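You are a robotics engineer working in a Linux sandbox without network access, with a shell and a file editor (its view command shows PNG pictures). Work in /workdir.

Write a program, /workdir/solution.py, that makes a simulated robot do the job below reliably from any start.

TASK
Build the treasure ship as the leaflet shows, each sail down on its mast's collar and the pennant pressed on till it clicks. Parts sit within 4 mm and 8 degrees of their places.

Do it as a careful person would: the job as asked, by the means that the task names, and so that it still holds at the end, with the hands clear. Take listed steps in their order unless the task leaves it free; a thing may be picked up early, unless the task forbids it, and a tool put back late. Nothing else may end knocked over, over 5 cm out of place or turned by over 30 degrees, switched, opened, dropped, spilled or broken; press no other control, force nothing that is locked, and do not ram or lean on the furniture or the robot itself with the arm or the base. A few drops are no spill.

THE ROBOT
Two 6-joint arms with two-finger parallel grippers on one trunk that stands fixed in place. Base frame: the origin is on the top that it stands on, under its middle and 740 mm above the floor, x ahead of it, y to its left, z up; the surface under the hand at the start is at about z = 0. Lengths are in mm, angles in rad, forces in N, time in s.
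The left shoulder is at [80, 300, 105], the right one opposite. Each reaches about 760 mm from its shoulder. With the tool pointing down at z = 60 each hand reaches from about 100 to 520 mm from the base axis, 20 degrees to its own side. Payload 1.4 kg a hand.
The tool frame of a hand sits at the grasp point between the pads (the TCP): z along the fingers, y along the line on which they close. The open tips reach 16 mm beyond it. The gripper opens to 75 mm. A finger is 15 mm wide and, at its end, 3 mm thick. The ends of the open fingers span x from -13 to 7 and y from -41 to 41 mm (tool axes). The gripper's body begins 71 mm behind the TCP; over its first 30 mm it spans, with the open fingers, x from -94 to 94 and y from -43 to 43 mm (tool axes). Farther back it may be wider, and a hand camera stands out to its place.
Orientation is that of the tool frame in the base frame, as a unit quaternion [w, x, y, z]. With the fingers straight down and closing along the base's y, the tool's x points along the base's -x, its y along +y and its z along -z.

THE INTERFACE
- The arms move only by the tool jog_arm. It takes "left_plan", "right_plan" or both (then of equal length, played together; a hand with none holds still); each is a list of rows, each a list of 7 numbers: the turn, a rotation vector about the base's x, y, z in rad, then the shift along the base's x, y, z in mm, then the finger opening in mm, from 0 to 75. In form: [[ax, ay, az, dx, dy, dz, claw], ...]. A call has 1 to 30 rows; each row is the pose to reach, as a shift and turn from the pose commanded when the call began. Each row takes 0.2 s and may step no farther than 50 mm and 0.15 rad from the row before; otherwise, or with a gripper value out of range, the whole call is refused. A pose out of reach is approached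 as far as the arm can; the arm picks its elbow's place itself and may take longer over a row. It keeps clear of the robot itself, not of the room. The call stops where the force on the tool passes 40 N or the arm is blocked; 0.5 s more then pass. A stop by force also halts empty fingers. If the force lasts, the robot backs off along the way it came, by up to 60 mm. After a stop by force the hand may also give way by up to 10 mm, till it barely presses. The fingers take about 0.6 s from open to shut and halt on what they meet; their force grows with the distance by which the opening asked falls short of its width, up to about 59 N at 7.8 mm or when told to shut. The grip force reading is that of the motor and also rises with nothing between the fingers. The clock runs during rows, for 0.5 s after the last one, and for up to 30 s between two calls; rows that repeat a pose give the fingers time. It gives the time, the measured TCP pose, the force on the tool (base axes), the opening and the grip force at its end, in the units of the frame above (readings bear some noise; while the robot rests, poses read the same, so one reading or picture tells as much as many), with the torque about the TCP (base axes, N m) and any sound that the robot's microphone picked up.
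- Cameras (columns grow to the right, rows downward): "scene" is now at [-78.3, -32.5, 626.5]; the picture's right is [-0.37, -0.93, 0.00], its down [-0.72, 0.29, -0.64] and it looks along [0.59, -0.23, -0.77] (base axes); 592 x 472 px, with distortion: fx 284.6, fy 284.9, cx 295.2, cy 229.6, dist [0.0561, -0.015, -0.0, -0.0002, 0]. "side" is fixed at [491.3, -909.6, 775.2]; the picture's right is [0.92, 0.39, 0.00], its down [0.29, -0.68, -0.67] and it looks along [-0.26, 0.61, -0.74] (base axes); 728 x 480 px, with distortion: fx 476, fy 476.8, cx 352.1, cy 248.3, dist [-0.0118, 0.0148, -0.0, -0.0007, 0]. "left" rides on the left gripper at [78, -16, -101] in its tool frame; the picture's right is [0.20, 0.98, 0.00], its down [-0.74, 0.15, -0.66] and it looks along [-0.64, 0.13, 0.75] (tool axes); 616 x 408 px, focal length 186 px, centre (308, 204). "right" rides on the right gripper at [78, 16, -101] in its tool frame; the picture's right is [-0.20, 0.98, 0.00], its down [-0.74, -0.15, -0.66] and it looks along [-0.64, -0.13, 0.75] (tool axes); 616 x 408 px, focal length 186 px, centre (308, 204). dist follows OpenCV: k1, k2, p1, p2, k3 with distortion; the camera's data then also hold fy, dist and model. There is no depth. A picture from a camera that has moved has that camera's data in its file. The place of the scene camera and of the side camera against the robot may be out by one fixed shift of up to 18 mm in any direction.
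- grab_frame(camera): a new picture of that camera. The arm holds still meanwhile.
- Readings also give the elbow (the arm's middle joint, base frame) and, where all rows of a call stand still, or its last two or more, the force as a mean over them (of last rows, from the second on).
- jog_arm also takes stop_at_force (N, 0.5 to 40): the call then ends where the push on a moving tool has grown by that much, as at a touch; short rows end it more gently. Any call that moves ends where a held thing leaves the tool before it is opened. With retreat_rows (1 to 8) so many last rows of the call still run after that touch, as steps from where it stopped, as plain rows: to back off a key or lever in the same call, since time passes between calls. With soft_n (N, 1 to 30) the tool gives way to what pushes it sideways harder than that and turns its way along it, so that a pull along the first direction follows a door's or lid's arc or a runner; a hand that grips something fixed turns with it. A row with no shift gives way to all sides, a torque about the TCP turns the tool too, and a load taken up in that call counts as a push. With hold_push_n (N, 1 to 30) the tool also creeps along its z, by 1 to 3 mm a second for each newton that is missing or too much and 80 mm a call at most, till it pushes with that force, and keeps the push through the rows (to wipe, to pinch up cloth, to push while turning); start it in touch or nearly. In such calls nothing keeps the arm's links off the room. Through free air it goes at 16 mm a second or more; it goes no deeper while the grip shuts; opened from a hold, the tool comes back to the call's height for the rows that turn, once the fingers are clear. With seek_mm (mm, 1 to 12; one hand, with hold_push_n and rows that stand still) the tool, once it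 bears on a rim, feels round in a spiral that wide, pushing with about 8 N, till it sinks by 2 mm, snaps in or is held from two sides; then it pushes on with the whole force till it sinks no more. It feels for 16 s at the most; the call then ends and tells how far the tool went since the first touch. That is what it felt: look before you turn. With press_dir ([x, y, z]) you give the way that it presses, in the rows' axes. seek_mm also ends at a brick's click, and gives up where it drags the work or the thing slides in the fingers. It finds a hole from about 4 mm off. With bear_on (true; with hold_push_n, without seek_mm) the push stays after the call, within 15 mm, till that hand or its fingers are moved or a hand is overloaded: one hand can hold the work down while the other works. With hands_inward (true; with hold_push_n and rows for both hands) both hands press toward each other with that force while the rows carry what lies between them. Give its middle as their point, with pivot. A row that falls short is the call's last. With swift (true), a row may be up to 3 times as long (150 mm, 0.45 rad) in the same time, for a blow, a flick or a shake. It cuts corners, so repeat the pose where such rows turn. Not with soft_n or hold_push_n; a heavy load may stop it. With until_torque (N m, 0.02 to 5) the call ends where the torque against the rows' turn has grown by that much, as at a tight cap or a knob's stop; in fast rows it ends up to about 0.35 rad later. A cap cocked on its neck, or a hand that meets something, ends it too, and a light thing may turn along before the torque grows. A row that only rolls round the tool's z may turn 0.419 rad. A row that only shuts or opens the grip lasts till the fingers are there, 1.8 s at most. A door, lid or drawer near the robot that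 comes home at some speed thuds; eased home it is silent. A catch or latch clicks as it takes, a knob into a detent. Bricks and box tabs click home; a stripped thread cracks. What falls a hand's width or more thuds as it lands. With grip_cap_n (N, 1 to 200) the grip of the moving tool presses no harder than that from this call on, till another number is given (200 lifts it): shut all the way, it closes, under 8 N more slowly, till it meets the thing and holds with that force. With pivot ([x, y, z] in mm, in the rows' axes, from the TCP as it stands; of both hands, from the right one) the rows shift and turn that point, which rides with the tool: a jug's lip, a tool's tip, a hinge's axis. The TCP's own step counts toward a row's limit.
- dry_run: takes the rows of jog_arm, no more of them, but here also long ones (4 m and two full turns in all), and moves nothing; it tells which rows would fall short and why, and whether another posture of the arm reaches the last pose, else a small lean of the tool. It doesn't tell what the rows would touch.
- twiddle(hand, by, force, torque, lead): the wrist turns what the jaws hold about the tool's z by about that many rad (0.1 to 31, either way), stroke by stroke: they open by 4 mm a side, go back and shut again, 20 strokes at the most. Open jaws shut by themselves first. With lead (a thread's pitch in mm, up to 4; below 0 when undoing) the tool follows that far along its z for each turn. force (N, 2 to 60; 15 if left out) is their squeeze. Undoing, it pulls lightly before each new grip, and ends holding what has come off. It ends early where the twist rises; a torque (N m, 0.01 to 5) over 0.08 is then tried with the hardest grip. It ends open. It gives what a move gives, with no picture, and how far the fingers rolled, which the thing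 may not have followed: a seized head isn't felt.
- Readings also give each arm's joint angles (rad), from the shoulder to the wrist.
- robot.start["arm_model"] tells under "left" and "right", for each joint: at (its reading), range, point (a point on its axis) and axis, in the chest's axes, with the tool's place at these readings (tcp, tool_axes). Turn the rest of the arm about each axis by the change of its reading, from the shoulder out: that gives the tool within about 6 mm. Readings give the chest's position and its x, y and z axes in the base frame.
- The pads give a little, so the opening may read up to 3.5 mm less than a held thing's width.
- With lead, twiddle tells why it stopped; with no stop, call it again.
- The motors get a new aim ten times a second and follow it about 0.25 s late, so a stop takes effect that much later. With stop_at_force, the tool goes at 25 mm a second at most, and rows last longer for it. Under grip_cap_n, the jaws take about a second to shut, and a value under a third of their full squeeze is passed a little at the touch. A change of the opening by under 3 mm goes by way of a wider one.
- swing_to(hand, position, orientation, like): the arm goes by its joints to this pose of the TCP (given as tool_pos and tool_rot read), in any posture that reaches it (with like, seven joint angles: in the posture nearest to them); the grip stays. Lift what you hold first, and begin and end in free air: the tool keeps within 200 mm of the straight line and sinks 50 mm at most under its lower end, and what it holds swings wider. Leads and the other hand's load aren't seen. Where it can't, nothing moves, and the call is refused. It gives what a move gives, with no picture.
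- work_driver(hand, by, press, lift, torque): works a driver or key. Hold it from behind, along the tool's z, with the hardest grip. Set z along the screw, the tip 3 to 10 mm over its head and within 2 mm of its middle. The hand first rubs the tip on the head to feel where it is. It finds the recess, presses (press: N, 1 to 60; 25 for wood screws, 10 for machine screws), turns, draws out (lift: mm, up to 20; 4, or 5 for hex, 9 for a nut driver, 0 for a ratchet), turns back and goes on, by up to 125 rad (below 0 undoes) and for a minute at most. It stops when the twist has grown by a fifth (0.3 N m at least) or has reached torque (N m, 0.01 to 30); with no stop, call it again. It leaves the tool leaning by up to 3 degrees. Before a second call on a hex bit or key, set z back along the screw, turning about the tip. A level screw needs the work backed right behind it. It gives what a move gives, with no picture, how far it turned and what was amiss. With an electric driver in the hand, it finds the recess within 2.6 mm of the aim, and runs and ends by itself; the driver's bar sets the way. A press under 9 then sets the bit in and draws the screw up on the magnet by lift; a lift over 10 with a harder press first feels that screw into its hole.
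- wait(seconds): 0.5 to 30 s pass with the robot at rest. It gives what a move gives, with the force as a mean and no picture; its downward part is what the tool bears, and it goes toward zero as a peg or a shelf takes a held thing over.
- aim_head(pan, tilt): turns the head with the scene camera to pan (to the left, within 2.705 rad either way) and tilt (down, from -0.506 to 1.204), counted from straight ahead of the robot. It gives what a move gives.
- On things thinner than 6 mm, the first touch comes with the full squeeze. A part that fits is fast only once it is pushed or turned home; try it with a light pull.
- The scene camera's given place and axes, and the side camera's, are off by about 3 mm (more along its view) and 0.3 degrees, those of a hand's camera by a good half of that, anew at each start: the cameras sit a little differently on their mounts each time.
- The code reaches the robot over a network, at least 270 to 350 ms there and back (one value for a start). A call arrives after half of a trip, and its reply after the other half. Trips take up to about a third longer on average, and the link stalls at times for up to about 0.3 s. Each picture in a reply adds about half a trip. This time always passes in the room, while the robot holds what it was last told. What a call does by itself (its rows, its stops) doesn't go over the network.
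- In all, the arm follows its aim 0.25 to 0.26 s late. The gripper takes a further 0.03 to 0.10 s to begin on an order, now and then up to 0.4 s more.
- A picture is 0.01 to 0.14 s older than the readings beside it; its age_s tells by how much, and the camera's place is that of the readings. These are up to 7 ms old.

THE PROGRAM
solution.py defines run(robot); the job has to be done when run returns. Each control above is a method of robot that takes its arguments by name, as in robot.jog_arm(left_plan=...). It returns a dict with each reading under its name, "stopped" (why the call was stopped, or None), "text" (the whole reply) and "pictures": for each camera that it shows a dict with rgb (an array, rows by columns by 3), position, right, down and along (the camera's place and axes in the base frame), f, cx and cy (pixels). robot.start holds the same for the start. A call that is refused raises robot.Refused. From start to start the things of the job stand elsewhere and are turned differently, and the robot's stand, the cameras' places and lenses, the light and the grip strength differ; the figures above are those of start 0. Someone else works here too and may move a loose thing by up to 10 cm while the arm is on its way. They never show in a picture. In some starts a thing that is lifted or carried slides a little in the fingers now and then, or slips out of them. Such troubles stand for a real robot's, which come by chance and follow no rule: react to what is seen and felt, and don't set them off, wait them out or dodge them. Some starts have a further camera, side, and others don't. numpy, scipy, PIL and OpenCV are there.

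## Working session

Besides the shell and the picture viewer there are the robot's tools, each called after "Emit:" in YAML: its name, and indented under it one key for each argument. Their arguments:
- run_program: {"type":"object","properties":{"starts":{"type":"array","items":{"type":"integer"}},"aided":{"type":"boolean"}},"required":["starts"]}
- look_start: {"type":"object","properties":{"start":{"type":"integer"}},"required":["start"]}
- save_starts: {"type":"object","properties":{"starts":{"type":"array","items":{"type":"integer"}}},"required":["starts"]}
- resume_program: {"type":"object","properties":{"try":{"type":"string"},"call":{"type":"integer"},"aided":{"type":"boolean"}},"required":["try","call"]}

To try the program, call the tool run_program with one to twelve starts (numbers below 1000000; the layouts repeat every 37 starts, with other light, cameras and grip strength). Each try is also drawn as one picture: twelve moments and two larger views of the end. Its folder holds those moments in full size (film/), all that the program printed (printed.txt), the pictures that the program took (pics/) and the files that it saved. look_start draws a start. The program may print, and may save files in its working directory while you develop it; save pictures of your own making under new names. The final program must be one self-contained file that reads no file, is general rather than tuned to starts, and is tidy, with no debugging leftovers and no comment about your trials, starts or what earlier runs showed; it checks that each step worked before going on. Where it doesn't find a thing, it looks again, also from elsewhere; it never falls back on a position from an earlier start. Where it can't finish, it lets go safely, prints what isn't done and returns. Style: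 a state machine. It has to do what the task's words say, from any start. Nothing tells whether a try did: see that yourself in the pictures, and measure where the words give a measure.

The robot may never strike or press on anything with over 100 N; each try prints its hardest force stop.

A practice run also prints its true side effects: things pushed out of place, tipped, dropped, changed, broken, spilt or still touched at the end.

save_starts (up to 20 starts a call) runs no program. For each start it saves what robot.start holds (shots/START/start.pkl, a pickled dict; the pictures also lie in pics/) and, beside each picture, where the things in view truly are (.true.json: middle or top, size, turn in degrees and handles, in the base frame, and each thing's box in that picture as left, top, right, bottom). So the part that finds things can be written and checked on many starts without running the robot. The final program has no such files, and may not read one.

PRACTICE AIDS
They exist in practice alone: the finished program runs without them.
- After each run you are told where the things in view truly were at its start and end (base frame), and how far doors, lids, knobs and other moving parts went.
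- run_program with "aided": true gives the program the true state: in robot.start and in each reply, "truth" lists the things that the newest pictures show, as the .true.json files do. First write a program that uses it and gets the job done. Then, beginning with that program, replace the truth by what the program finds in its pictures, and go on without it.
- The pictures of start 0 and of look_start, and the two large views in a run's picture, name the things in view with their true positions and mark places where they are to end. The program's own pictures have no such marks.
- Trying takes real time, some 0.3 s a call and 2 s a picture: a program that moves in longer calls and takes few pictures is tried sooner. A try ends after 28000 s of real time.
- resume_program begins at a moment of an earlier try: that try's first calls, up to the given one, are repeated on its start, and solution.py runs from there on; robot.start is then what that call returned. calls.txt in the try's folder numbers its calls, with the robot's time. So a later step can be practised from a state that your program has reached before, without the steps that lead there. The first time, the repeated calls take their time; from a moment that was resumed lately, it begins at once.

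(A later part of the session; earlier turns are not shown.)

```bash
cd /workdir; cat src/70_rig.py src/75_survey.py
```

```text
# --------------------------------------------------------------------------
# The robot at work: moving its arms and looking at things that it knows.
# --------------------------------------------------------------------------

# Friction holds each joint anywhere within this band about its command; a fading shake frees it.
FRICTION_BAND = np.array([6, 13, -14, 10, 6, 7]) * 1e-3
SETTLE, WIGGLE = np.linspace(2.0, 0.5, 9), np.linspace(2.0, 0.8, 6)
STIFFNESS = np.array([80, 80, 80, 10, 10, 10]) * 1e3  # N mm / rad
TOOL_JITTER = spread(1.4, 1.4, 0.4, 0.4)
READY_ERROR = 3.0  # How far the tool is from where it is read while the arm stands ready; elsewhere it is more.
RAISED = np.array([0, -0.25, 1.5, 1.3, 0, 0])
SEEN = 0.45


class Setback(Exception):
    """A step didn't work."""


class Blocked(Setback):
    """An arm met something that wasn't foreseen."""


class Unseen(Setback):
    def __init__(self, thing):
        super().__init__(f"the {thing.kind.name} isn't seen where it should be")
        self.thing = thing


class Dropped(Setback):
    def __init__(self, thing):
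        super().__init__(f"the {thing.kind.name} slipped out of the fingers")
        self.thing = thing


class Thing(Node):
    """A part or a fixture. Its play is how far a knock or a slip may move it between two looks."""

    def __init__(self, kind):
        super().__init__(np.eye(4))
        self.kind, self.shape, self.play = kind, kind.shape, np.zeros((6, 6))

    @property
    def middle(self):
        return apply(self.pose, self.shape.middle)


def resting_doubt(kind, pose, up, tilt):
    """The doubt of a thing that may slide and turn where it rests; only parts may also rise and lean."""
    spin = 0.01 if kind.folds == Kind.ROUND and lean(pose) < 0.3 else 250 / kind.shape.radius
    rock = 1.0 if kind.pinches else 0.01
    foot = np.r_[apply(pose, kind.shape.middle)[:2], apply(pose, kind.shape.corners)[:, 2].min()]
    return about(foot, pose, spread(4, up * rock, tilt * rock, spin))


class Arm:
    def __init__(self, side, belief, reply):
        self.side, self.belief, self.held = side, belief, None
        foot = belief.reset(Node(shift(arm_base(side))), spread(35, 12, 0.3, 0.1))
        self.linkage = belief.reset(Linkage(side, foot), Linkage.DOUBT)
        self.tool = belief.reset(Node(np.eye(4), self.linkage), TOOL_JITTER)
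        axes = in_base_axes(camera_mount(side))
        self.camera = belief.reset(Node(camera_mount(side), self.tool), axes @ spread(1.5, 3.5, 0.2, 0.2) @ axes.T)
        self.read(reply)
        doubt, ready_place = belief.doubt(self.linkage, World), np.diag([READY_ERROR ** -2] * 3 + [0] * 3)
        belief.learn(self.linkage, World, doubt, self.linkage.pose, np.linalg.inv(np.linalg.inv(doubt) + ready_place))
        self.aim, self.sag = self.linkage.joints, np.zeros(6)
        self.command, self.opening = forward(side, self.aim), min(self.width, WIDE_OPEN)

    def read(self, reply):
        w, x, y, z = reply[self.side + "_tool_rot"]
        self.read_pose(make_pose(reply[self.side + "_tool_pos"], Rotation.from_quat([x, y, z, w]).as_matrix()))
        self.width = reply[self.side + "_grip_width"]

    def read_pose(self, pose):
        joints = solve_joints(self.side, pose)
        self.belief.fade(self.tool, math.exp(-norm((joints - self.linkage.joints) * JOINT_WEIGHTS) / 300), TOOL_JITTER)
        self.linkage.read(joints)

    @property
    def joints(self):
        """The joint angles of a faultless arm with the tool where it truly is."""
        return solve_joints(self.side, self.tool.pose)

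    def solve(self, poses):
        """The joint angles for tool poses, and the room that they leave both in truth and as read.

        The arm's control gets unsteady where it reads the elbow as much straighter than it is.
        """
        joints, read = solve_joints(self.side, poses), self.linkage.joints_for(poses) - self.linkage.errors[:6]
        steady = (read[..., 2] - STRETCHED) / (joints[..., 2] - STRETCHED + 1e-6) - 0.58
        return joints, np.minimum.reduce([joint_room(joints), joint_room(read), steady])

    def aim_for(self, pose):
        return self.linkage.reading_for(pose @ inverse(self.tool.local)) - self.sag

    def hand(self):
        load = carried(self.held.local, self.held.kind.balls) if self.held else NO_BALLS
        return np.vstack([hand_balls(self.side, max(self.opening, self.width)), load])

    def balls(self):
        frames = link_frames(self.side, self.joints)
        return np.vstack([link_balls(frames), carried(frames[-1], self.hand())])


def eased(start, end, count):
    """So many points from start to end, closer together at both."""
    pace = np.minimum(np.minimum(np.arange(1, count + 1), np.arange(count, 0, -1)), 3)
    return start + np.outer(np.cumsum(pace) / pace.sum(), end - start)


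class Rig:
    def __init__(self, robot):
        self.robot, self.belief, self.heard = robot, Belief(), ""
        self.things, self.unexplored, self.table = [], [], None
        self.barriers = [block(72, 200, 16, shift(arm_base(side))) for side in SIDES]
        self.arms = {side: Arm(side, self.belief, robot.start) for side in SIDES}

    def other(self, arm):
        return next(other for other in self.arms.values() if other is not arm)

    def obstacles(self, *ignored):
        return self.bodies(*ignored) + self.barriers

    def bodies(self, *ignored):
        return [(thing.shape, thing.pose) for thing in self.things if thing not in ignored]

    def space(self, arm):
        return Space(arm, arm.hand(), self.obstacles(arm.held) + self.unexplored, self.other(arm).balls() + (0, 0, 0, 15))

    def note_resting(self, thing, pose):
        """Take a thing as resting at about this pose."""
        thing.local, thing.parent, thing.play = pose, World, resting_doubt(thing.kind, pose, 1.0, 3.5)
        self.belief.reset(thing, resting_doubt(thing.kind, pose, 0.25, 0.8))
        if thing not in self.things:
            self.things.append(thing)

    def note_held(self, thing, arm):
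        """Take a thing as held; it may slide along the pads and turn between them."""
        self.belief.attach(thing, arm.tool)
        arm.held, thing.play = thing, about(np.zeros(3), thing.local, np.diag([3.5, 0.7, 3.5, 2 * DEG, 6 * DEG, 2 * DEG]) ** 2)
        self.belief.loosen(thing, about(np.zeros(3), thing.local, np.diag([0.5, 1, 0.5, DEG, DEG, DEG]) ** 2))

    def note_seated(self, thing, bearer, seat):
        """Take a thing as sitting in its seat, where a mast may lean and what sits on a mast may swing."""
        thing.local, thing.parent = seat, bearer
        if thing.kind in MASTS:
            thing.play = about(apply(seat, 12 * Z), seat, spread(0.3, 0.1, 1.5, 0.01))
        else:
            thing.play = spread(0.5, 0.5, 1.2, 7 if thing.kind.vanes else 0.01 if thing.kind is BARREL else 1.5)
        self.belief.reset(thing, thing.play)

    def play(self, arm, aims, shakes=(), **options):
        """Go through joint aims, one to a row, the last of them shaken by so many friction bands."""
        joints = np.array(aims)
        joints[len(joints) - len(shakes):] += np.outer(np.multiply(shakes, (-1) ** np.arange(len(shakes))), FRICTION_BAND)
        poses = [arm.command]
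        for pose in forward(arm.side, np.vstack([joints, aims[-1]]).clip(JOINT_LOW, JOINT_HIGH)):
            step = difference(pose, poses[-1])
            count = int(max(norm(step[:3]) / 49, norm(step[3:]) / 0.145)) + 1
            poses += [nudged(poses[-1], step * (i + 1) / count) for i in range(count)]
        for first in range(1, len(poses), 30):
            chunk = poses[first:first + 30]
            rows = [np.r_[np.roll(difference(pose, arm.command), 3), arm.opening].tolist() for pose in chunk]
            reply = self.robot.jog_arm(**{arm.side + "_plan": rows}, **options)
            self.heard += reply["text"]
            self.belief.fade(arm.tool, 0.98, TOOL_JITTER)
            arm.read(reply)
            arm.command, arm.aim = chunk[-1], aims[-1]
            stopped = reply["stopped"] or ("out of reach" in reply["text"] and "out of reach")
            if stopped:
                arm.aim = arm.linkage.joints
                arm.command = forward(arm.side, arm.aim)
            if arm.held and (arm.width < 1 or "left the tool" in reply["text"]):
                thing, arm.held = arm.held, None
                raise Dropped(thing)
            if stopped:
                raise Blocked(f"the {arm.side} arm stopped: {stopped}")

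    def glide(self, arm, pose, pace=12.0, shakes=(), **options):
        """Move the tool in a straight line, by so many mm a row, then shake it to rest."""
        start, aim = forward(arm.side, arm.aim), arm.aim_for(pose)
        step = difference(forward(arm.side, aim), start)
        count = int(max(norm(step[:3]), 150 * norm(step[3:])) / pace) + 1
        aims = [solve_joints(arm.side, nudged(start, step * i / count)) for i in range(1, count)]
        self.play(arm, aims + [aim] * max(1, len(shakes)), shakes, **options)

    def settle(self, arm, pose, *things):
        """Glide to a pose in free air, look at things from there, and note how far the arm sags."""
        self.glide(arm, pose, 7, SETTLE)
        seen = self.look(arm, *things)
        arm.sag += 0.35 * (np.clip(arm.linkage.joints - arm.aim, -0.012, 0.012) - arm.sag)
        note("sag", (arm.linkage.joints - arm.aim) * 1e3)  # dev
        return seen

    def press(self, arm, newtons):
        """Press what an arm holds straight down from where it is; with no force, ease off."""
        joints = arm.linkage.joints
        wrench = -newtons * np.r_[Z, np.cross(arm.held.pose[:3, 3] - arm.tool.pose[:3, 3], Z)]
        aim = joints - arm.sag + wrench @ jacobian(arm.side, joints) / STIFFNESS
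        self.play(arm, [*np.linspace(arm.aim, aim, 4)[1:]] + [aim] * 5, WIGGLE)

    def travel(self, arm, joints):
        """Go round all that stands in the way."""
        space = self.space(arm)
        route = space.path(arm.joints, joints) or space.path(arm.joints, joints, 14.0)
        if route is None:
            raise Setback(f"no free way for the {arm.side} arm")
        self.follow(arm, route)

    def follow(self, arm, route):
        aims = []
        for start, end in zip(route, route[1:]):
            poses = forward(arm.side, np.linspace(start, end, 9))
            steps = np.array([difference(b, a) for a, b in zip(poses, poses[1:])])
            count = int(8 * max(norm(steps[:, :3]).max() / 40, norm(steps[:, 3:]).max() / 0.135)) + 3
            aims += [arm.aim_for(pose) for pose in forward(arm.side, eased(start, end, count))]
        try:
            self.play(arm, aims)
        except Blocked:
            reached = norm((aims - arm.aim) * JOINT_WEIGHTS).argmin()
            ahead = forward(arm.side, aims[min(reached + 2, len(aims) - 1)])
            self.play(arm, aims[reached::-1])
            self.unexplored.append(block(20, 20, 20, ahead))
            raise

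    def reach(self, arm, pose):
        joints, room = arm.solve(pose)
        if room < 0.02 or self.space(arm).gap(joints) < -4:
            raise Setback(f"the {arm.side} hand can't get there")
        self.travel(arm, joints)

    def park(self, arm):
        """Raise an arm and swing it as far aside as the table goes."""
        postures = RAISED + np.outer(np.linspace(1.3, 0.1, 9), np.eye(6)[0] * SIDES[arm.side])
        gaps = Space(arm, hand_balls(arm.side, WIDE_OPEN), self.barriers).gap(postures)
        parked = postures[np.minimum(gaps, 28).argmax()]
        if np.abs(arm.joints - parked).max() > 0.2:
            self.travel(arm, parked)

    def set_fingers(self, arm, opening, **options):
        arm.opening = opening
        self.play(arm, [arm.aim], **options)

    def hand_view(self, arm):
        view = View(self.robot.grab_frame(camera=arm.side)["pictures"][arm.side])
        arm.read_pose(view.pose @ inverse(camera_mount(arm.side)))
        view.pose = arm.camera.pose
        return view

    def screens(self, *ignored):
        """All that may hide something from a camera."""
        return self.bodies(*ignored) + [(gripper_shape(round(arm.width / 2) * 2), arm.tool.pose) for arm in self.arms.values()]

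    def look(self, arm, *things, view=None):
        """Measure the landmarks near a hand's camera, then these things; gives how well each of them was seen."""
        view = view or self.hand_view(arm)
        near = [thing for kind in (HULL, RIGGING_TRAY, CARGO_TRAY) for thing in self.things if thing.kind is kind
                and norm((thing.middle - view.pose[:3, 3])[:2]) < 150 + view.pose[2, 3]]
        found = {thing: self.measure(view, arm.camera, thing) for thing in dict.fromkeys(near + list(things))}
        dev_look(self, arm, view, found)  # dev
        return [found[thing] for thing in things]

    def measure(self, view, camera, thing):
        """Fit a thing to a view and learn from it. Gives the quality of the fit, or nan where too little shows."""
        view.pose, screens = camera.pose, self.screens(thing)
        doubt = self.belief.doubt(thing, camera) + sighting_slack(view.pose[:3, 3], thing.pose, thing.shape, thing.parent is camera.parent)
        axes, chosen = in_base_axes(thing.parent.pose), None
        for share in (0.003, 1.0, 6.0):
            wider = doubt + share * axes @ thing.play @ axes.T
            sighting = fit_shape(view, thing.shape, thing.pose, wider, screens)
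            if chosen is None or sighting.quality > chosen[0].quality + 0.07:
                chosen = sighting, share, wider
            if sighting.count == 0 or sighting.quality > (0.8 if share < 1 and thing.kind.pinches else 0.62):
                break
        sighting, share, wider = chosen
        if sighting.count < (20 if thing.kind.pinches else 90):
            return math.nan
        quality = sighting.quality - (0.015 * share if thing.kind.pinches else 0.15 * min(share, 1))
        if quality >= SEEN:
            self.belief.loosen(thing, share * thing.play)
            self.belief.learn(thing, camera, wider, sighting.pose, sighting.covariance)
        DEV['share'][thing] = share  # dev
        return quality

    def calibrate_camera(self, arm):
        """Find out from the fingers in its picture how a hand's camera sits on its mount."""
        view = self.hand_view(arm)
        doubt = self.belief.doubt(arm.tool, arm.camera) + spread(0.2, 0.2, 0.2, 0.2)
        sighting = fit_shape(view, gripper_shape(round(arm.width)), arm.tool.pose, doubt)
        if sighting.quality >= SEEN:
            self.belief.learn(arm.tool, arm.camera, doubt, sighting.pose, sighting.covariance)
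        note("fingers", arm.side, sighting.quality, difference(arm.camera.local, camera_mount(arm.side))[:3])  # dev
        return sighting.quality >= SEEN
# --------------------------------------------------------------------------
# Finding things: the big ones with the scene camera, the parts with the hands' cameras.
# --------------------------------------------------------------------------

Suspect = namedtuple("Suspect", "score kind pose eye")


@functools.lru_cache(maxsize=None)
def viewpoints(side):
    """Postures all over the table in which the hand's camera looks down, and the camera's poses."""
    joints = np.random.default_rng(0).uniform((-1.8, -0.8, 1.15, 0.0, -0.7, -1.9), (1.8, 1.1, 2.6, 1.35, 0.7, 1.9), (14000, 6))
    tools = forward(side, joints)
    cameras, (x, _, z) = tools @ camera_mount(side), tools[:, :3, 3].T
    good = (cameras[:, 2, 2] < -0.3) & (tools[:, 2, 2] < -0.4) & (z > 120) & (cameras[:, 2, 3] > 130) & (z < 380) & (x > 40) & (x < 620)
    return joints[good], cameras[good]


def point_camera(rig, points, weights, near, arms=(), ignored=(), used=()):
    """Bring the camera to where it best sees some points, each from so near, and not from where it has been."""
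    best = 0.0, None, None
    centre = np.average(points, axis=0, weights=weights)
    for arm in arms or rig.arms.values():
        joints, cameras = viewpoints(arm.side)
        x, y, z = np.moveaxis(apply(inverse(cameras), points).astype(np.float32), -1, 0)
        framed = (np.abs(x) < 1.4 * z) & (y > -0.95 * z) & (y < np.minimum(np.maximum(np.abs(x) - 0.55 * z, -0.1 * z), 0.3 * z))
        worth = framed * np.clip(3 - 2 * np.sqrt(x * x + y * y + z * z) / near, 0, 1) * weights
        ease = 1 / (1 + norm((joints - arm.joints) * JOINT_WEIGHTS) / 2500)
        for eye in used:
            ease *= np.clip(norm(unit(cameras[:, :3, 3] - centre) - unit(eye - centre)) / 0.5, 0.1, 1)
        order = np.argsort(-worth.sum(1) * ease)[:700]
        space = rig.space(arm)
        free = (i for batch in np.array_split(order, 14) for i in batch[space.gap(joints[batch]) > 22])
        for i in itertools.islice(free, 12):
            value = worth[i] @ unscreened(points, cameras[i, :3, 3], rig.bodies(*ignored)) * ease[i]
            best = max(best, (value, arm, joints[i]), key=lambda choice: choice[0])
    _, arm, joints = best
    if arm is None:
        raise Setback("no camera gets a view")
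    rig.park(rig.other(arm))
    rig.travel(arm, joints)
    return arm


def sighting_of(view, kind, pose, doubt, screens):
    """The best fit near a pose, and how much speaks for it in edges and colour."""
    sighting = fit_shape(view, kind.shape, pose, doubt, screens)
    return sighting, min(sighting.quality, sighting.telltale + 0.17) * math.sqrt(paint_agreement(view, kind.shape, sighting.pose, screens))


def scene_view(rig, pan, tilt):
    rig.robot.aim_head(pan=pan, tilt=tilt)
    view = View(rig.robot.grab_frame(camera="scene")["pictures"]["scene"])
    view.blot_balls(np.vstack([arm.balls() for arm in rig.arms.values()]))
    return view


def find_table(rig):
    """Raise the arms where they are, and fence the table off from the room around it."""
    for arm in rig.arms.values():
        rig.calibrate_camera(arm)
        rig.follow(arm, [arm.joints, RAISED + arm.joints * (1, 0, 0, 0, 0, 1)])
        rig.calibrate_camera(arm)
    rig.table = (_, right), (far, left) = table_bounds(scene_view(rig, 0, 0.9))
    note("table", rig.table.ravel())  # dev
    rig.barriers += [block(2000, 2000, 2000, shift(x, y, 0)) for x, y in ((far + 1000, 0), (0, left + 1020), (0, right - 1020))]
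    for arm in rig.arms.values():
        rig.park(arm)


def find_fixtures(rig):
    """Find the hull, the trays and the leaflet; the head turns on till they are all seen."""
    camera, wide = Node(np.eye(4)), spread(10, 10, 0.4, 4)
    for pan, tilt in ((0, 0.9), (-0.45, 0.9), (0.45, 0.9), (0, 0.7)):
        missing = {HULL, LEAFLET, RIGGING_TRAY, CARGO_TRAY} - {thing.kind for thing in rig.things}
        if not missing:
            return
        view = scene_view(rig, pan, tilt)
        camera.local = view.pose
        rig.belief.reset(camera, spread(9, 9, 0.3, 0.3))
        maps, places = EdgeMaps(view.halved(), rig.bodies()), table_places(rig.table, 9)
        found = [(*sighting_of(view, kind, pose, wide, [])[::-1], kind)
                 for kind in (HULL, LEAFLET) if kind in missing for pose in maps.spot(kind, [np.eye(4)], places, 4, 4)]
        for bare, quarter in itertools.product(maps.spot(BARE_TRAY, [np.eye(4)], places, 2, 1), BARE_TRAY.symmetries):
            pose = fit_shape(view, BARE_TRAY.shape, bare @ quarter, wide).pose
            for kind in (RIGGING_TRAY, CARGO_TRAY):
                sighting, score = sighting_of(view, kind, pose, spread(1, 1, 0.1, 0.2), [])
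                fittings = apply(pose, kind.shape.points[kind.shape.points[:, 2] > 15])
                wooden = likeness(view.sample(view.project(fittings)[0]), np.array(PAINT["wood"]))
                found.append((score + 0.0006 * ((wooden - 0.3) * view.shows(fittings)).sum(), sighting, kind))
        seen = {}  # dev
        for score, sighting, kind in sorted(found, key=lambda item: -item[0]):
            pose = shift(*sighting.pose[:2, 3], 0) @ turn(2, heading(sighting.pose))
            if score > 0.48 and all(thing.kind is not kind and norm(thing.pose[:3, 3] - pose[:3, 3]) > 100 for thing in rig.things):
                rig.note_resting(Thing(kind), pose)
                rig.belief.loosen(rig.things[-1], spread(8, 0, 0, 0))
                rig.measure(view, camera, rig.things[-1])
                seen[rig.things[-1]] = score  # dev
        dev_look(rig, None, view, seen)  # dev


def find_fixture_again(rig, thing):
    for arm in rig.arms.values():
        rig.park(arm)
    view = scene_view(rig, 0, 0.9)
    poses = EdgeMaps(view.halved(), []).spot(thing.kind, [np.eye(4)], table_places(rig.table, 9), 6, 4) + [thing.pose]
    sighting, score = max((sighting_of(view, thing.kind, pose, spread(10, 10, 0.4, 4), []) for pose in poses), key=lambda found: found[1])
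    if score < 0.35:
        raise Setback(f"the {thing.kind.name} isn't found")
    rig.note_resting(thing, shift(*sighting.pose[:2, 3], 0) @ turn(2, heading(sighting.pose)))
    rig.belief.loosen(thing, spread(8, 0, 0, 0))
    calibrate_arm(rig, rig.arms["left" if thing.pose[1, 3] > 0 else "right"], thing)


def calibrate_arm(rig, arm, hull):
    """Look at the hull till it is clear how far the arm is off its readings."""
    points, used = apply(hull.pose, hull.shape.skin[::8]), []
    for _ in range(4):
        with contextlib.suppress(Setback):
            point_camera(rig, points, np.ones(len(points)), 290, [arm], [hull], used)
            if rig.look(arm, hull)[0] > 0.6:
                return
        used.append(arm.camera.pose[:3, 3])


def floor_heights(rig, places):
    """The height of the table, tray or deck at each place."""
    heights = np.zeros(len(places))
    for thing in rig.things:
        level = {HULL: DECK, RIGGING_TRAY: TRAY_FLOOR, CARGO_TRAY: TRAY_FLOOR}.get(thing.kind)
        if level:
            near = np.flatnonzero(norm(places[:, :2] - thing.middle[:2]) < thing.shape.radius)
            over = thing.shape.inside(apply(inverse(thing.pose), places[near] * (1, 1, 0) + (0, 0, level - 2))).any(1)
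            heights[near[over]] = level
    return heights


class Search:
    """A look over the table for missing parts. A part counts as found once it is seen from two sides."""

    RANGE = 390.0

    def __init__(self, rig, missing, fallen, around=None):
        self.rig, self.missing, self.fallen, self.suspects = rig, missing, fallen, []
        grids = table_places(rig.table, 3), table_places(rig.table, 36)
        self.places, self.cells = (grid + np.outer(floor_heights(rig, grid), Z) for grid in grids)
        self.cells = self.cells + 15 * Z
        self.unseen = unscreened(self.cells, np.array([150.0, 0, 900]), rig.bodies()) * 1.0
        self.unseen *= ball_gaps(np.insert(self.cells, 3, 0, axis=1), FIXED_BALLS) > 0
        if not fallen:
            self.places = self.places[self.places[:, 2] < DECK]
        if around is not None:
            self.places = self.places[norm(self.places[:, :2] - around[:2]) < 230]
            self.unseen *= np.exp(-0.5 * (norm(self.cells[:, :2] - around[:2]) / 90) ** 2)
        self.unseen /= self.unseen.sum()

    def run(self, most_views):
        for _ in range(most_views):
            self.suspects = sorted((s for s in self.suspects if self.is_wanted(s)), key=lambda s: -s.score)
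            left = self.unseen.sum()
            if not self.missing or (left < 0.12 and not self.suspects):
                return
            aimed = self.suspects.pop(0) if self.suspects and self.suspects[0].score > 0.36 + 0.6 * left else None
            try:
                if aimed:
                    points = apply(aimed.pose, aimed.kind.shape.skin[::20])
                    arm = point_camera(self.rig, points, np.ones(len(points)), 240, used=[aimed.eye])
                else:
                    arm = point_camera(self.rig, self.cells, self.unseen, 290)
            except Setback as setback:
                note("search:", setback)  # dev
                continue
            self.take_in(arm, aimed)

    def is_wanted(self, suspect):
        """Whether such a part is missing, and no known thing fills its place or stands in line with it."""
        core = apply(suspect.pose, suspect.kind.shape.skin[::8])
        taken = any((thing.shape.distance(apply(inverse(thing.pose), core + 3 * Z)) < 2).mean() > 0.35 for thing in self.rig.things)
        parts = [(thing.shape, thing.pose) for thing in self.rig.things if thing.kind.pinches]
        in_line = unscreened(core + 40 * unit(core - suspect.eye), suspect.eye, parts).mean() < 0.4
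        return not taken and not in_line and any(thing.kind is suspect.kind for thing in self.missing)

    def judge(self, view, camera, kind, pose):
        """How much speaks for a part at about this pose, or nan where too little of it would show."""
        screens = self.rig.screens()
        if view.shows(apply(pose, kind.shape.skin[::4]), screens).mean() < 0.5:
            return math.nan
        doubt = resting_doubt(kind, pose, 1.0, 3.0) + self.rig.belief.doubt(World, camera, pose[:3, 3])
        sighting, score = sighting_of(view, kind, pose, doubt, screens)
        return score - 0.03 * (lean(pose) > 0.3) if sighting.count >= 20 else math.nan

    def take_in(self, arm, aimed):
        rig, view = self.rig, self.rig.hand_view(arm)
        view.blot_balls(np.vstack([FIXED_BALLS - (0, 0, 0, 6), rig.other(arm).balls()]))
        rig.look(arm, *(thing for thing in rig.things if thing.kind is HULL), view=view)
        self.confirm(view, arm, [aimed] if aimed else [])
        self.scan(view, arm)

    def confirm(self, view, arm, aimed):
        eye, waiting, confirmed = view.pose[:3, 3], [], []
        for i, suspect in enumerate(aimed + self.suspects):
            middle = apply(suspect.pose, suspect.kind.shape.middle)
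            fresh = norm(middle - eye) < self.RANGE and norm(unit(middle - eye) - unit(middle - suspect.eye)) > 0.3
            score = self.judge(view, arm.camera, suspect.kind, suspect.pose) if fresh or i < len(aimed) else math.nan
            dev_suspect("again", suspect, score)  # dev
            if score > 0.5 and score + suspect.score > 1.16:
                confirmed.append(suspect._replace(score=score + suspect.score))
            elif i >= len(aimed) and not score < 0.35:
                waiting.append(suspect)
        self.suspects = waiting
        for suspect in sorted(confirmed, key=lambda s: -s.score):
            if self.is_wanted(suspect):
                thing = next(thing for thing in self.missing if thing.kind is suspect.kind)
                self.missing.remove(thing)
                self.rig.note_resting(thing, suspect.pose)
                self.rig.measure(view, arm.camera, thing)
                note("found", thing.kind.name, suspect.score, truth_of(thing))  # dev

    def scan(self, view, arm):
        rig, eye = self.rig, view.pose[:3, 3]
        maps = EdgeMaps(view, [screen for screen in rig.screens() if not (self.fallen and screen[0] is HULL.shape)])
        places = self.places[norm(self.places - eye) < self.RANGE]
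        for kind in dict.fromkeys(thing.kind for thing in self.missing):
            poses = [shift(place) for _, _, place in stands(rig, kind) if kind in MASTS and norm(place - eye) < self.RANGE]
            rests = kind.rests[bool(poses):None if self.fallen else 1]
            poses += maps.spot(kind, rests, places, *((10, 5) if self.fallen else (5, 2)))
            suspects = [Suspect(self.judge(view, arm.camera, kind, pose), kind, pose, eye) for pose in poses]
            self.suspects += [suspect for suspect in suspects if suspect.score > 0.5]
            for suspect in suspects: dev_suspect("spot", suspect, None)  # dev
        self.unseen *= 1 - 0.9 * view.shows(self.cells, rig.screens()) * np.clip((self.RANGE + 20 - norm(self.cells - eye)) / 100, 0, 1)


def survey(rig):
    """Find all things at the start; gives the parts that weren't found."""
    find_table(rig)
    find_fixtures(rig)
    parts = [Thing(step.kind) for step in STEPS]
    hull = next((thing for thing in rig.things if thing.kind is HULL), None)
    if hull is None:
        return parts
    racks = [thing.pose for thing in rig.things if thing.kind is RIGGING_TRAY]
    rig.unexplored = [block(800, 1800, 85 if racks else 210, shift(400, 0, 0))]
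    rig.unexplored += [block(190, 110, 215, pose @ shift(0, 50, 0)) for pose in racks]
    for arm in rig.arms.values():
        calibrate_arm(rig, arm, hull)
    Search(rig, parts, fallen=False).run(32)
    if parts:
        Search(rig, parts, fallen=True).run(26)
    rig.unexplored = []
    return parts
```

```bash
cd /workdir; cat src/80_plans.py src/85_handling.py
```

```text
# --------------------------------------------------------------------------
# Plans: which hand takes a part how, and where it is laid down to be taken anew.
# --------------------------------------------------------------------------

# One carry of a part, from one pose to another with one grasp; the last one ends in its seat.
Move = namedtuple("Move", "cost arm thing grasp width source target last")


def free_spots(rig, thing):
    """Level places with room around them: one for each hand, and two that both reach."""
    places = table_places(rig.table, 20)
    places[:, 2] = floor_heights(rig, places)
    reach = 2 * min(thing.shape.radius, 40) + 24
    patches = places[:, None] + level(np.vstack([circle(reach, corners=12), circle(reach / 2, corners=6)]), 4)
    even = (floor_heights(rig, patches.reshape(-1, 3)).reshape(len(places), -1) == places[:, 2:]).all(1)
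    bare = shape_gaps(np.insert(patches, 3, 0, axis=-1), rig.obstacles(thing)).min(1) > 3
    places = places[even & bare & (places[:, 2] < DECK)]
    above = np.insert(places + 60 * Z, 3, 15, axis=1)
    crowd = np.vstack([FIXED_BALLS] + [carried(other.pose, other.kind.balls) for other in rig.things if other is not thing])
    room = np.minimum(ball_gaps(above, crowd[crowd[:, 2] > 18]), 100)
    left, right = (norm(places - arm_base(side)) for side in SIDES)
    spots = []
    for strain in (np.abs(left - 320), np.abs(right - 320)) + (np.maximum(np.abs(left - 300), np.abs(right - 300)),) * 2:
        taken = sum(norm(places - spot) < 60 for spot in spots)
        spots += list(places[np.argsort((strain / 80) ** 2 + 200 / np.maximum(room, 1) + 9 * taken)[:1]])
    return spots


def stands(rig, kind):
    """The rigging tray's pegs or holes that keep a kind upright: the tray, the way in, and the place."""
    trays = [thing for thing in rig.things if thing.kind is RIGGING_TRAY]
    return [(tray, stand, apply(tray.pose, stand.seat)) for tray in trays for stand in STANDS if stand.kind is kind]


def layovers(rig, thing, lying):
    """Poses in which a part can be left for a while, each with a cost for the risk that it falls over there."""
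    kind, obstacles = thing.kind, rig.obstacles(thing)
    rests = kind.rests[kind in (RUDDER, LARGE_SAIL) + MASTS:None if lying else 1]
    berths = [(spot, rest, 1.0 * (kind in SAILS)) for spot in free_spots(rig, thing) for rest in rests]
    berths += [(place, np.eye(4), 0.0) for _, _, place in stands(rig, kind)]
    balls = kind.balls[norm(kind.balls[:, :3] * (1, 1, 0.5)) > 14]
    return [(pose, risk) for spot, rest, risk in berths
            for pose in shift(spot) @ turn(2, np.arange(0, 360 / (kind.folds if lean(rest) < 0.1 else 1), 30) * DEG) @ rest
            if shape_gaps(carried(shift(0, 0, 9) @ pose, balls), obstacles).min() > 1]


class Planner:
    """Finds the cheapest chain of moves that brings one part to its seat."""

    PER_MOVE, GOOD_ENOUGH, AWKWARD = 3.0, 11.0, 7.5
    TWISTS = np.array([10, -10, 18, -18]) * DEG  # A part that is hard to get at is taken askew: the fingers turn it as they shut.

    def __init__(self, rig, thing, step, seat, shunned):
        self.rig, self.thing, self.grasps, self.obstacles = rig, thing, grasps_of(thing.kind), rig.obstacles(thing)
        self.first = self.at_rest(thing.pose, 0.0, LIFT if thing.parent is World else step.clear + HOVER, shunned)
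        if self.first[0].min() > self.AWKWARD and thing.parent is World:
            for twist in self.TWISTS:
                askew = self.at_rest(shift(thing.middle) @ turn(2, twist) @ shift(-thing.middle) @ thing.pose, 3 + 5 * abs(twist), LIFT, shunned)
                self.first = min(self.first, askew, key=lambda station: station[0].min())
        swings = swings_of(rig, thing, seat)
        seats = (seat @ turn(2, swings)[:, None] @ thing.kind.symmetries).reshape(-1, 4, 4)
        self.last = self.costs(seats, step.clear + HOVER, PLAY_TO_LEAVE, apply(seat, step.entries[0] * Z), 0.8 * np.abs(swings))

    def costs(self, poses, rise, play, watched, surcharge):
        """By hand and grasp: the cost of holding the part at the best of these poses, and that pose."""
        costs, picks = zip(*(grasp_costs(arm, self.grasps, poses, self.obstacles, rise, play, watched, surcharge)
                             for arm in self.rig.arms.values()))
        return np.array(costs), np.array(picks), poses

    def at_rest(self, pose, risk, rise=LIFT, shunned=()):
        poses = pose @ self.thing.kind.symmetries
        axes = (poses @ self.grasps.poses[:, None])[..., :3, :3]
        surcharge = risk + sum(2.5 * ((axes * tool[:3, :3]).sum((-1, -2)) > 2.85) for tool in shunned)
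        return self.costs(poses, rise, PLAY_TO_TAKE, apply(pose, self.thing.shape.middle), surcharge)

    def move_to(self, station, onward):
        costs = self.first[0] + station[0]
        index = hand, grasp = np.unravel_index(costs.argmin(), costs.shape)
        source, target = (poses[picks[index]] for _, picks, poses in (self.first, station))
        return Move(costs[index] + onward, list(self.rig.arms.values())[hand], self.thing,
                    self.grasps.poses[grasp], self.grasps.widths[grasp], source, target, station is self.last)

    def direct(self):
        return self.move_to(self.last, 0.0)

    def best(self):
        move = self.direct()
        for lying, enough in ((False, self.GOOD_ENOUGH), (True, 4 * self.GOOD_ENOUGH)):
            if move.cost < enough or np.isinf(self.first[0].min()):
                break
            stations = [self.at_rest(*layover) for layover in layovers(self.rig, self.thing, lying)]
            costs = np.array([station[0] for station in stations]).reshape(len(stations), self.last[0].size)
            onward = (costs + self.last[0].ravel()).min(1) + self.PER_MOVE
            between = np.array([(costs + row).min(1) for row in costs]).reshape(len(costs), len(costs)) + self.PER_MOVE
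            for _ in range(3):
                onward = np.minimum(onward, (between + onward).min(1, initial=np.inf))
            move = min([move, *map(self.move_to, stations, onward)], key=lambda choice: choice.cost)
        return move


def plan_move(rig, things, step, seat, shunned):
    """The next move toward a step, with whichever of these parts is handiest."""
    planners = sorted((Planner(rig, thing, step, seat, shunned) for thing in things), key=lambda planner: planner.direct().cost)
    for planner in planners:
        move = planner.best()
        if np.isfinite(move.cost):
            return move
    raise Setback(f"no way to bring the {step.name} to its place")


def place_to_leave(rig, arm):
    """Where an arm can lay down what it holds, as it holds it."""
    thing, choices = arm.held, []
    grasps = Grasps(inverse(thing.local)[None], np.array([arm.width]), np.zeros(1))
    for pose, risk in layovers(rig, thing, lying=True):
        poses = pose @ thing.kind.symmetries
        costs, picks = grasp_costs(arm, grasps, shift(0, 0, 3) @ poses, rig.obstacles(thing), LIFT, PLAY_TO_LEAVE, pose[:3, 3])
        choices.append((costs[0] + risk + 6 * (lean(pose) > 0.3), poses[picks[0]]))
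    cost, pose = min(choices, key=lambda choice: choice[0], default=(np.inf, None))
    return pose if np.isfinite(cost) else None


# A push round a mast: the arm, the tool's axes, the point of the sail that the fingertips keep to, and how far it goes.
Stroke = namedtuple("Stroke", "cost arm axes point angle")
RUN_UP, STROKE_STEP = 20 * DEG, 5 * DEG


def stroke_tools(pose, axes, point, angles):
    return shift(apply(pose @ turn(2, angles), point)) @ axes @ shift(0, 0, -11)


def strokes(rig, thing, pose, angle):
    """The ways in which shut fingers can swing a sail or the pennant by this angle or some of it, each with its cost."""
    way, run_up = np.sign(angle), round(RUN_UP / STROKE_STEP)
    angles = way * STROKE_STEP * np.arange(-run_up, abs(angle) / STROKE_STEP + 2)[:, None]
    swung = inverse(pose @ turn(2, np.where(angles * way > 0, angles, 0)))
    azimuth, pitch, roll = np.mgrid[0:360:30, 10:80:20, -90:91:30].reshape(3, -1) * DEG
    axes = tool_pose(np.zeros(3), azimuth, pitch) @ turn(2, roll)
    for (rank, vane), aside, arm in itertools.product(enumerate(thing.kind.vanes), (5.0, 8.0), rig.arms.values()):
        point = vane + way * aside * Y
        space = Space(arm, hand_balls(arm.side, 0), rig.obstacles(thing))
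        usable = axes[arm.solve(stroke_tools(pose, axes, point, angles[:run_up + 2]))[1].min(0) > 0.12]
        for chosen in usable:
            tools = stroke_tools(pose, chosen, point, angles) @ shift(np.outer((0, -0.5, -1), STAND_OFF * Z))
            balls = carried(swung @ tools, space.hand)
            own = thing.shape.distance(balls[..., :3].reshape(-1, 3)).reshape(balls.shape[:-1]) - balls[..., 3]
            if own[0].min() < 5:
                continue
            joints, room = arm.solve(tools)
            gaps = np.where((room > 0.12) & (own.min(-1) > -2.5), space.gap(joints), -1).min(1)
            count = np.cumprod(gaps > 4).sum()
            if count > run_up + 1:
                covered = min(abs(angle), abs(angles[count - 1, 0]))
                cost = 3 * (abs(angle) - covered) + (count < len(angles)) + 15 / gaps[:count].min() + 0.2 / room[:count].min()
                yield Stroke(cost + 0.6 * rank, arm, chosen, point, way * covered)


def plan_stroke(rig, thing):
    return min(strokes(rig, thing, thing.pose, -heading(thing.local)), key=lambda stroke: stroke.cost, default=None)


def swings_of(rig, thing, seat):
    """By how much a part may be turned as it goes in, since it can be swung round afterwards."""
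    swings = [0.0]
    for step in (20 * DEG, -20 * DEG) if thing.kind in SAILS else ():
        for swing in step * np.arange(1, 7):
            if all(stroke.angle != -step for stroke in strokes(rig, thing, seat @ turn(2, swing), -step)):
                break
            swings.append(swing)
    return np.array(swings)
# --------------------------------------------------------------------------
# Handling: taking a part, fitting it, laying it down, swinging it round a mast.
# --------------------------------------------------------------------------

GRIP = 32.0
POISE, LAG = 5.5, 4.2  # Heights in mm: over an entry while lining up, and behind the command once a part bears on something.
FEELERS = ((0, 0), (0, 0), (1, 0), (-1, 0), (0, 1), (0, -1), (2, 0), (-2, 0), (3, 0), (-3, 0))  # Along and across the line of sight.


def has_strayed(thing, pose):
    return norm(apply(thing.pose, thing.shape.corners) - apply(pose, thing.shape.corners)).max() > 16


def back_off(rig, arm):
    rig.glide(arm, arm.tool.pose @ shift(0, 0, -STAND_OFF), 8)


def let_go(rig, arm):
    arm.held = None
    rig.set_fingers(arm, opening_for(arm.width, PLAY_TO_LEAVE))
    back_off(rig, arm)


def take(rig, move, rise):
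    arm, thing, planned = move.arm, move.thing, move.thing.pose
    grasp = inverse(planned) @ move.source @ move.grasp
    rig.park(rig.other(arm))
    arm.opening = opening_for(move.width, PLAY_TO_TAKE)
    rig.reach(arm, thing.pose @ grasp @ shift(0, 0, -STAND_OFF))
    if not rig.look(arm, thing)[0] >= SEEN:
        raise Unseen(thing)
    if has_strayed(thing, planned):
        raise Setback(f"the {thing.kind.name} has moved")
    for back in (STAND_OFF - 8, 22, 0, 0, 0):
        seen = rig.settle(arm, thing.pose @ grasp @ shift(0, 0, -back), thing)[0]
        error = (inverse(arm.tool.pose) @ thing.pose @ grasp)[:3, 3]
        if seen < SEEN - 0.12 or has_strayed(thing, planned):
            rig.glide(arm, arm.tool.pose @ shift(0, 0, back - STAND_OFF), 8)
            raise Unseen(thing)
        if norm(error) < 1.7:
            break
    rig.set_fingers(arm, 0, grip_cap_n=GRIP)
    note("grasp", error, arm.width, move.width)  # dev
    if arm.width < max(1.0, move.width - 3.5) or arm.width > move.width + 3:
        rig.set_fingers(arm, opening_for(max(move.width, arm.width), PLAY_TO_TAKE))
        back_off(rig, arm)
        raise Unseen(thing)
    thing.local = thing.local @ grasp @ inverse(move.grasp)
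    rig.note_held(thing, arm)
    rig.look(arm, thing)
    rig.glide(arm, shift(0, 0, rise + 4) @ arm.tool.pose, 6)
    rig.look(arm, thing)
    note("in hand", dd(thing.local, inverse(move.grasp)), arm.width)  # dev


def lower(rig, arm, seat, heights):
    """Lower a held part through heights over a seat till it bears on something; gives its height then."""
    thing = arm.held
    for height in heights:
        rig.glide(arm, shift(0, 0, height) @ seat @ inverse(thing.local), 3.5, WIGGLE)
        reached = thing.pose[2, 3] - seat[2, 3]
        note("lower", height, dd(thing.pose, seat))  # dev
        if reached - height > LAG:
            break
    return reached


class Fitting:
    """Puts a held part into its seat: lines it up by sight, feels whether it goes in, and tries beside if it doesn't."""

    def __init__(self, rig, arm, step, hull, bearer, yaw):
        self.rig, self.arm, self.thing, self.step, self.hull, self.bearer = rig, arm, arm.held, step, hull, bearer
        self.seat = shift(step.seat) @ turn(2, yaw)

    def line(self, entry, aside):
        """The pose at the foot of the upright line on which the part passes an entry, so far aside."""
        first = self.step.entries[0]
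        if entry == first:
            return shift(aside - first * Z) @ self.bearer.pose @ self.seat @ shift(first * Z)
        pose = self.hull.pose @ shift(self.bearer.local[:3, 3]) @ self.seat
        return nudged(pose, np.r_[0, 0, 0, np.cross(Z, aside) / (first - entry)])

    def poise(self, height, entry, aside):
        for _ in range(3):
            pose = shift(0, 0, height) @ self.line(entry, aside) @ inverse(self.thing.local)
            if self.rig.settle(self.arm, pose, self.hull, self.bearer, self.thing)[1] < SEEN - 0.05:
                raise Unseen(self.bearer)
            error = difference(self.thing.pose, self.line(entry, aside))
            note("poise", height, error[:3], error[3:] / DEG)  # dev
            if norm(error[:2]) < (0.9 if height < entry + 10 else 3) and norm(error[3:]) < 1.5 * DEG:
                return

    def checkpoints(self, entry):
        """The heights at which to feel whether the part is still going down, till just over the next entry."""
        end = next((lower_entry + POISE for lower_entry in self.step.entries if lower_entry < entry), None)
        heights = [entry - 7] + list(np.arange(entry - 14, (end or 0) + 3, -18))
        return heights + ([end] if end else [-6, -12])

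    def has_clicked(self):
        return any(sound in self.rig.heard for sound in ("snap", "click"))

    def passes(self, entry):
        """Try to get the part past an entry, and after the last one home."""
        rig, arm, misjudged = self.rig, self.arm, np.zeros(3)
        heights = self.checkpoints(entry)
        for ahead, across in FEELERS:
            sight = unit(apply(self.line(entry, np.zeros(3)), self.step.clear * Z) - arm.camera.pose[:3, 3])
            forth = unit(sight * (1, 1, 0))
            aside = misjudged + 1.5 * (ahead * forth + across * np.cross(Z, forth))
            self.poise(entry + POISE, entry, aside)
            reached = lower(rig, arm, self.line(entry, aside), heights)
            if self.thing.kind is PENNANT:
                for newtons in (5, 9, 14):
                    if not self.has_clicked() and -7 < reached < entry - 3:
                        rig.press(arm, newtons)
                if self.has_clicked():
                    return True
            elif -7 < reached < max(heights[-1] + POISE + 4, min(entry / 2, 6)):
                return True
            if abs(reached - entry) < 6:
                misjudged = -forth * np.clip((reached - entry) * norm(sight[:2]) / max(-sight[2], 0.4), -4, 4)
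            note("BLOCKED", reached, entry, misjudged)  # dev
            rig.glide(arm, shift(0, 0, entry + POISE + 3 - reached) @ arm.tool.pose, 5)
        return False

    def run(self):
        rig, arm, step, centred = self.rig, self.arm, self.step, np.zeros(3)
        rig.reach(arm, shift(0, 0, step.clear + HOVER) @ self.line(step.entries[0], centred) @ inverse(self.thing.local))
        rig.look(arm, self.hull, self.bearer, self.thing)
        self.poise(step.clear + HOVER - 3, step.entries[0], centred)
        rig.heard = ""
        if not all(self.passes(entry) for entry in step.entries):
            raise Setback(f"the {step.name} doesn't go in")
        rig.press(arm, 0)
        rig.note_seated(self.thing, self.bearer, shift(step.seat) if self.thing.kind in MASTS else self.seat)


def lay_down(rig, arm, pose):
    thing = arm.held
    for tray, stand, place in stands(rig, thing.kind):
        if norm(place - pose[:3, 3]) < 7 and lean(pose) < 0.3:
            Fitting(rig, arm, stand, tray, tray, heading(pose) - heading(tray.pose)).run()
            rig.note_resting(thing, thing.pose)
            break
    else:
        rig.reach(arm, shift(0, 0, LIFT) @ pose @ inverse(thing.local))
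        rig.look(arm, thing)
        rig.settle(arm, shift(0, 0, HOVER) @ pose @ inverse(thing.local), thing)
        lower(rig, arm, pose, (2, -5, -10))
        rig.press(arm, 0)
        rig.note_resting(thing, shift(*(thing.pose - pose)[:2, 3], 0) @ pose)
    let_go(rig, arm)
    if not rig.look(arm, thing)[0] >= SEEN:
        raise Unseen(thing)


def swing(rig, thing, stroke):
    """Push a sail or the pennant round its mast, the last bit by sight."""
    arm, way, goal = stroke.arm, np.sign(stroke.angle), heading(thing.local) + stroke.angle
    rig.park(rig.other(arm))
    rig.set_fingers(arm, 0)
    rig.reach(arm, stroke_tools(thing.pose, stroke.axes, stroke.point, -way * RUN_UP) @ shift(0, 0, -STAND_OFF))
    if rig.look(arm, thing.parent, thing)[1] < SEEN:
        raise Unseen(thing)
    for back in (STAND_OFF / 2, 0):
        rig.settle(arm, stroke_tools(thing.pose, stroke.axes, stroke.point, -way * RUN_UP) @ shift(0, 0, -back), thing.parent, thing)
    start, pushed = thing.pose, -RUN_UP
    further = RUN_UP + way * wrap(goal - heading(thing.local)) - 8 * DEG
    for _ in range(6):
        angles = np.linspace(pushed, pushed + further, int(abs(further) / STROKE_STEP) + 2)[1:]
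        rig.play(arm, [arm.aim_for(tool) for tool in stroke_tools(start, stroke.axes, stroke.point, way * angles)])
        thing.local = thing.local @ turn(2, way * (max(angles[-1], 0) - max(pushed, 0)))
        rig.belief.loosen(thing, thing.play)
        seen = rig.look(arm, thing.parent, thing)[1]
        pushed, further = angles[-1], min(way * wrap(goal - heading(thing.local)), 10 * DEG)
        note("swung", pushed / DEG, heading(thing.local) / DEG)  # dev
        if further < 1.5 * DEG or not seen >= SEEN or pushed > abs(stroke.angle) + 15 * DEG:
            break
    rig.glide(arm, stroke_tools(start, stroke.axes, stroke.point, way * max(pushed - RUN_UP, -RUN_UP)), 4)
    back_off(rig, arm)
```

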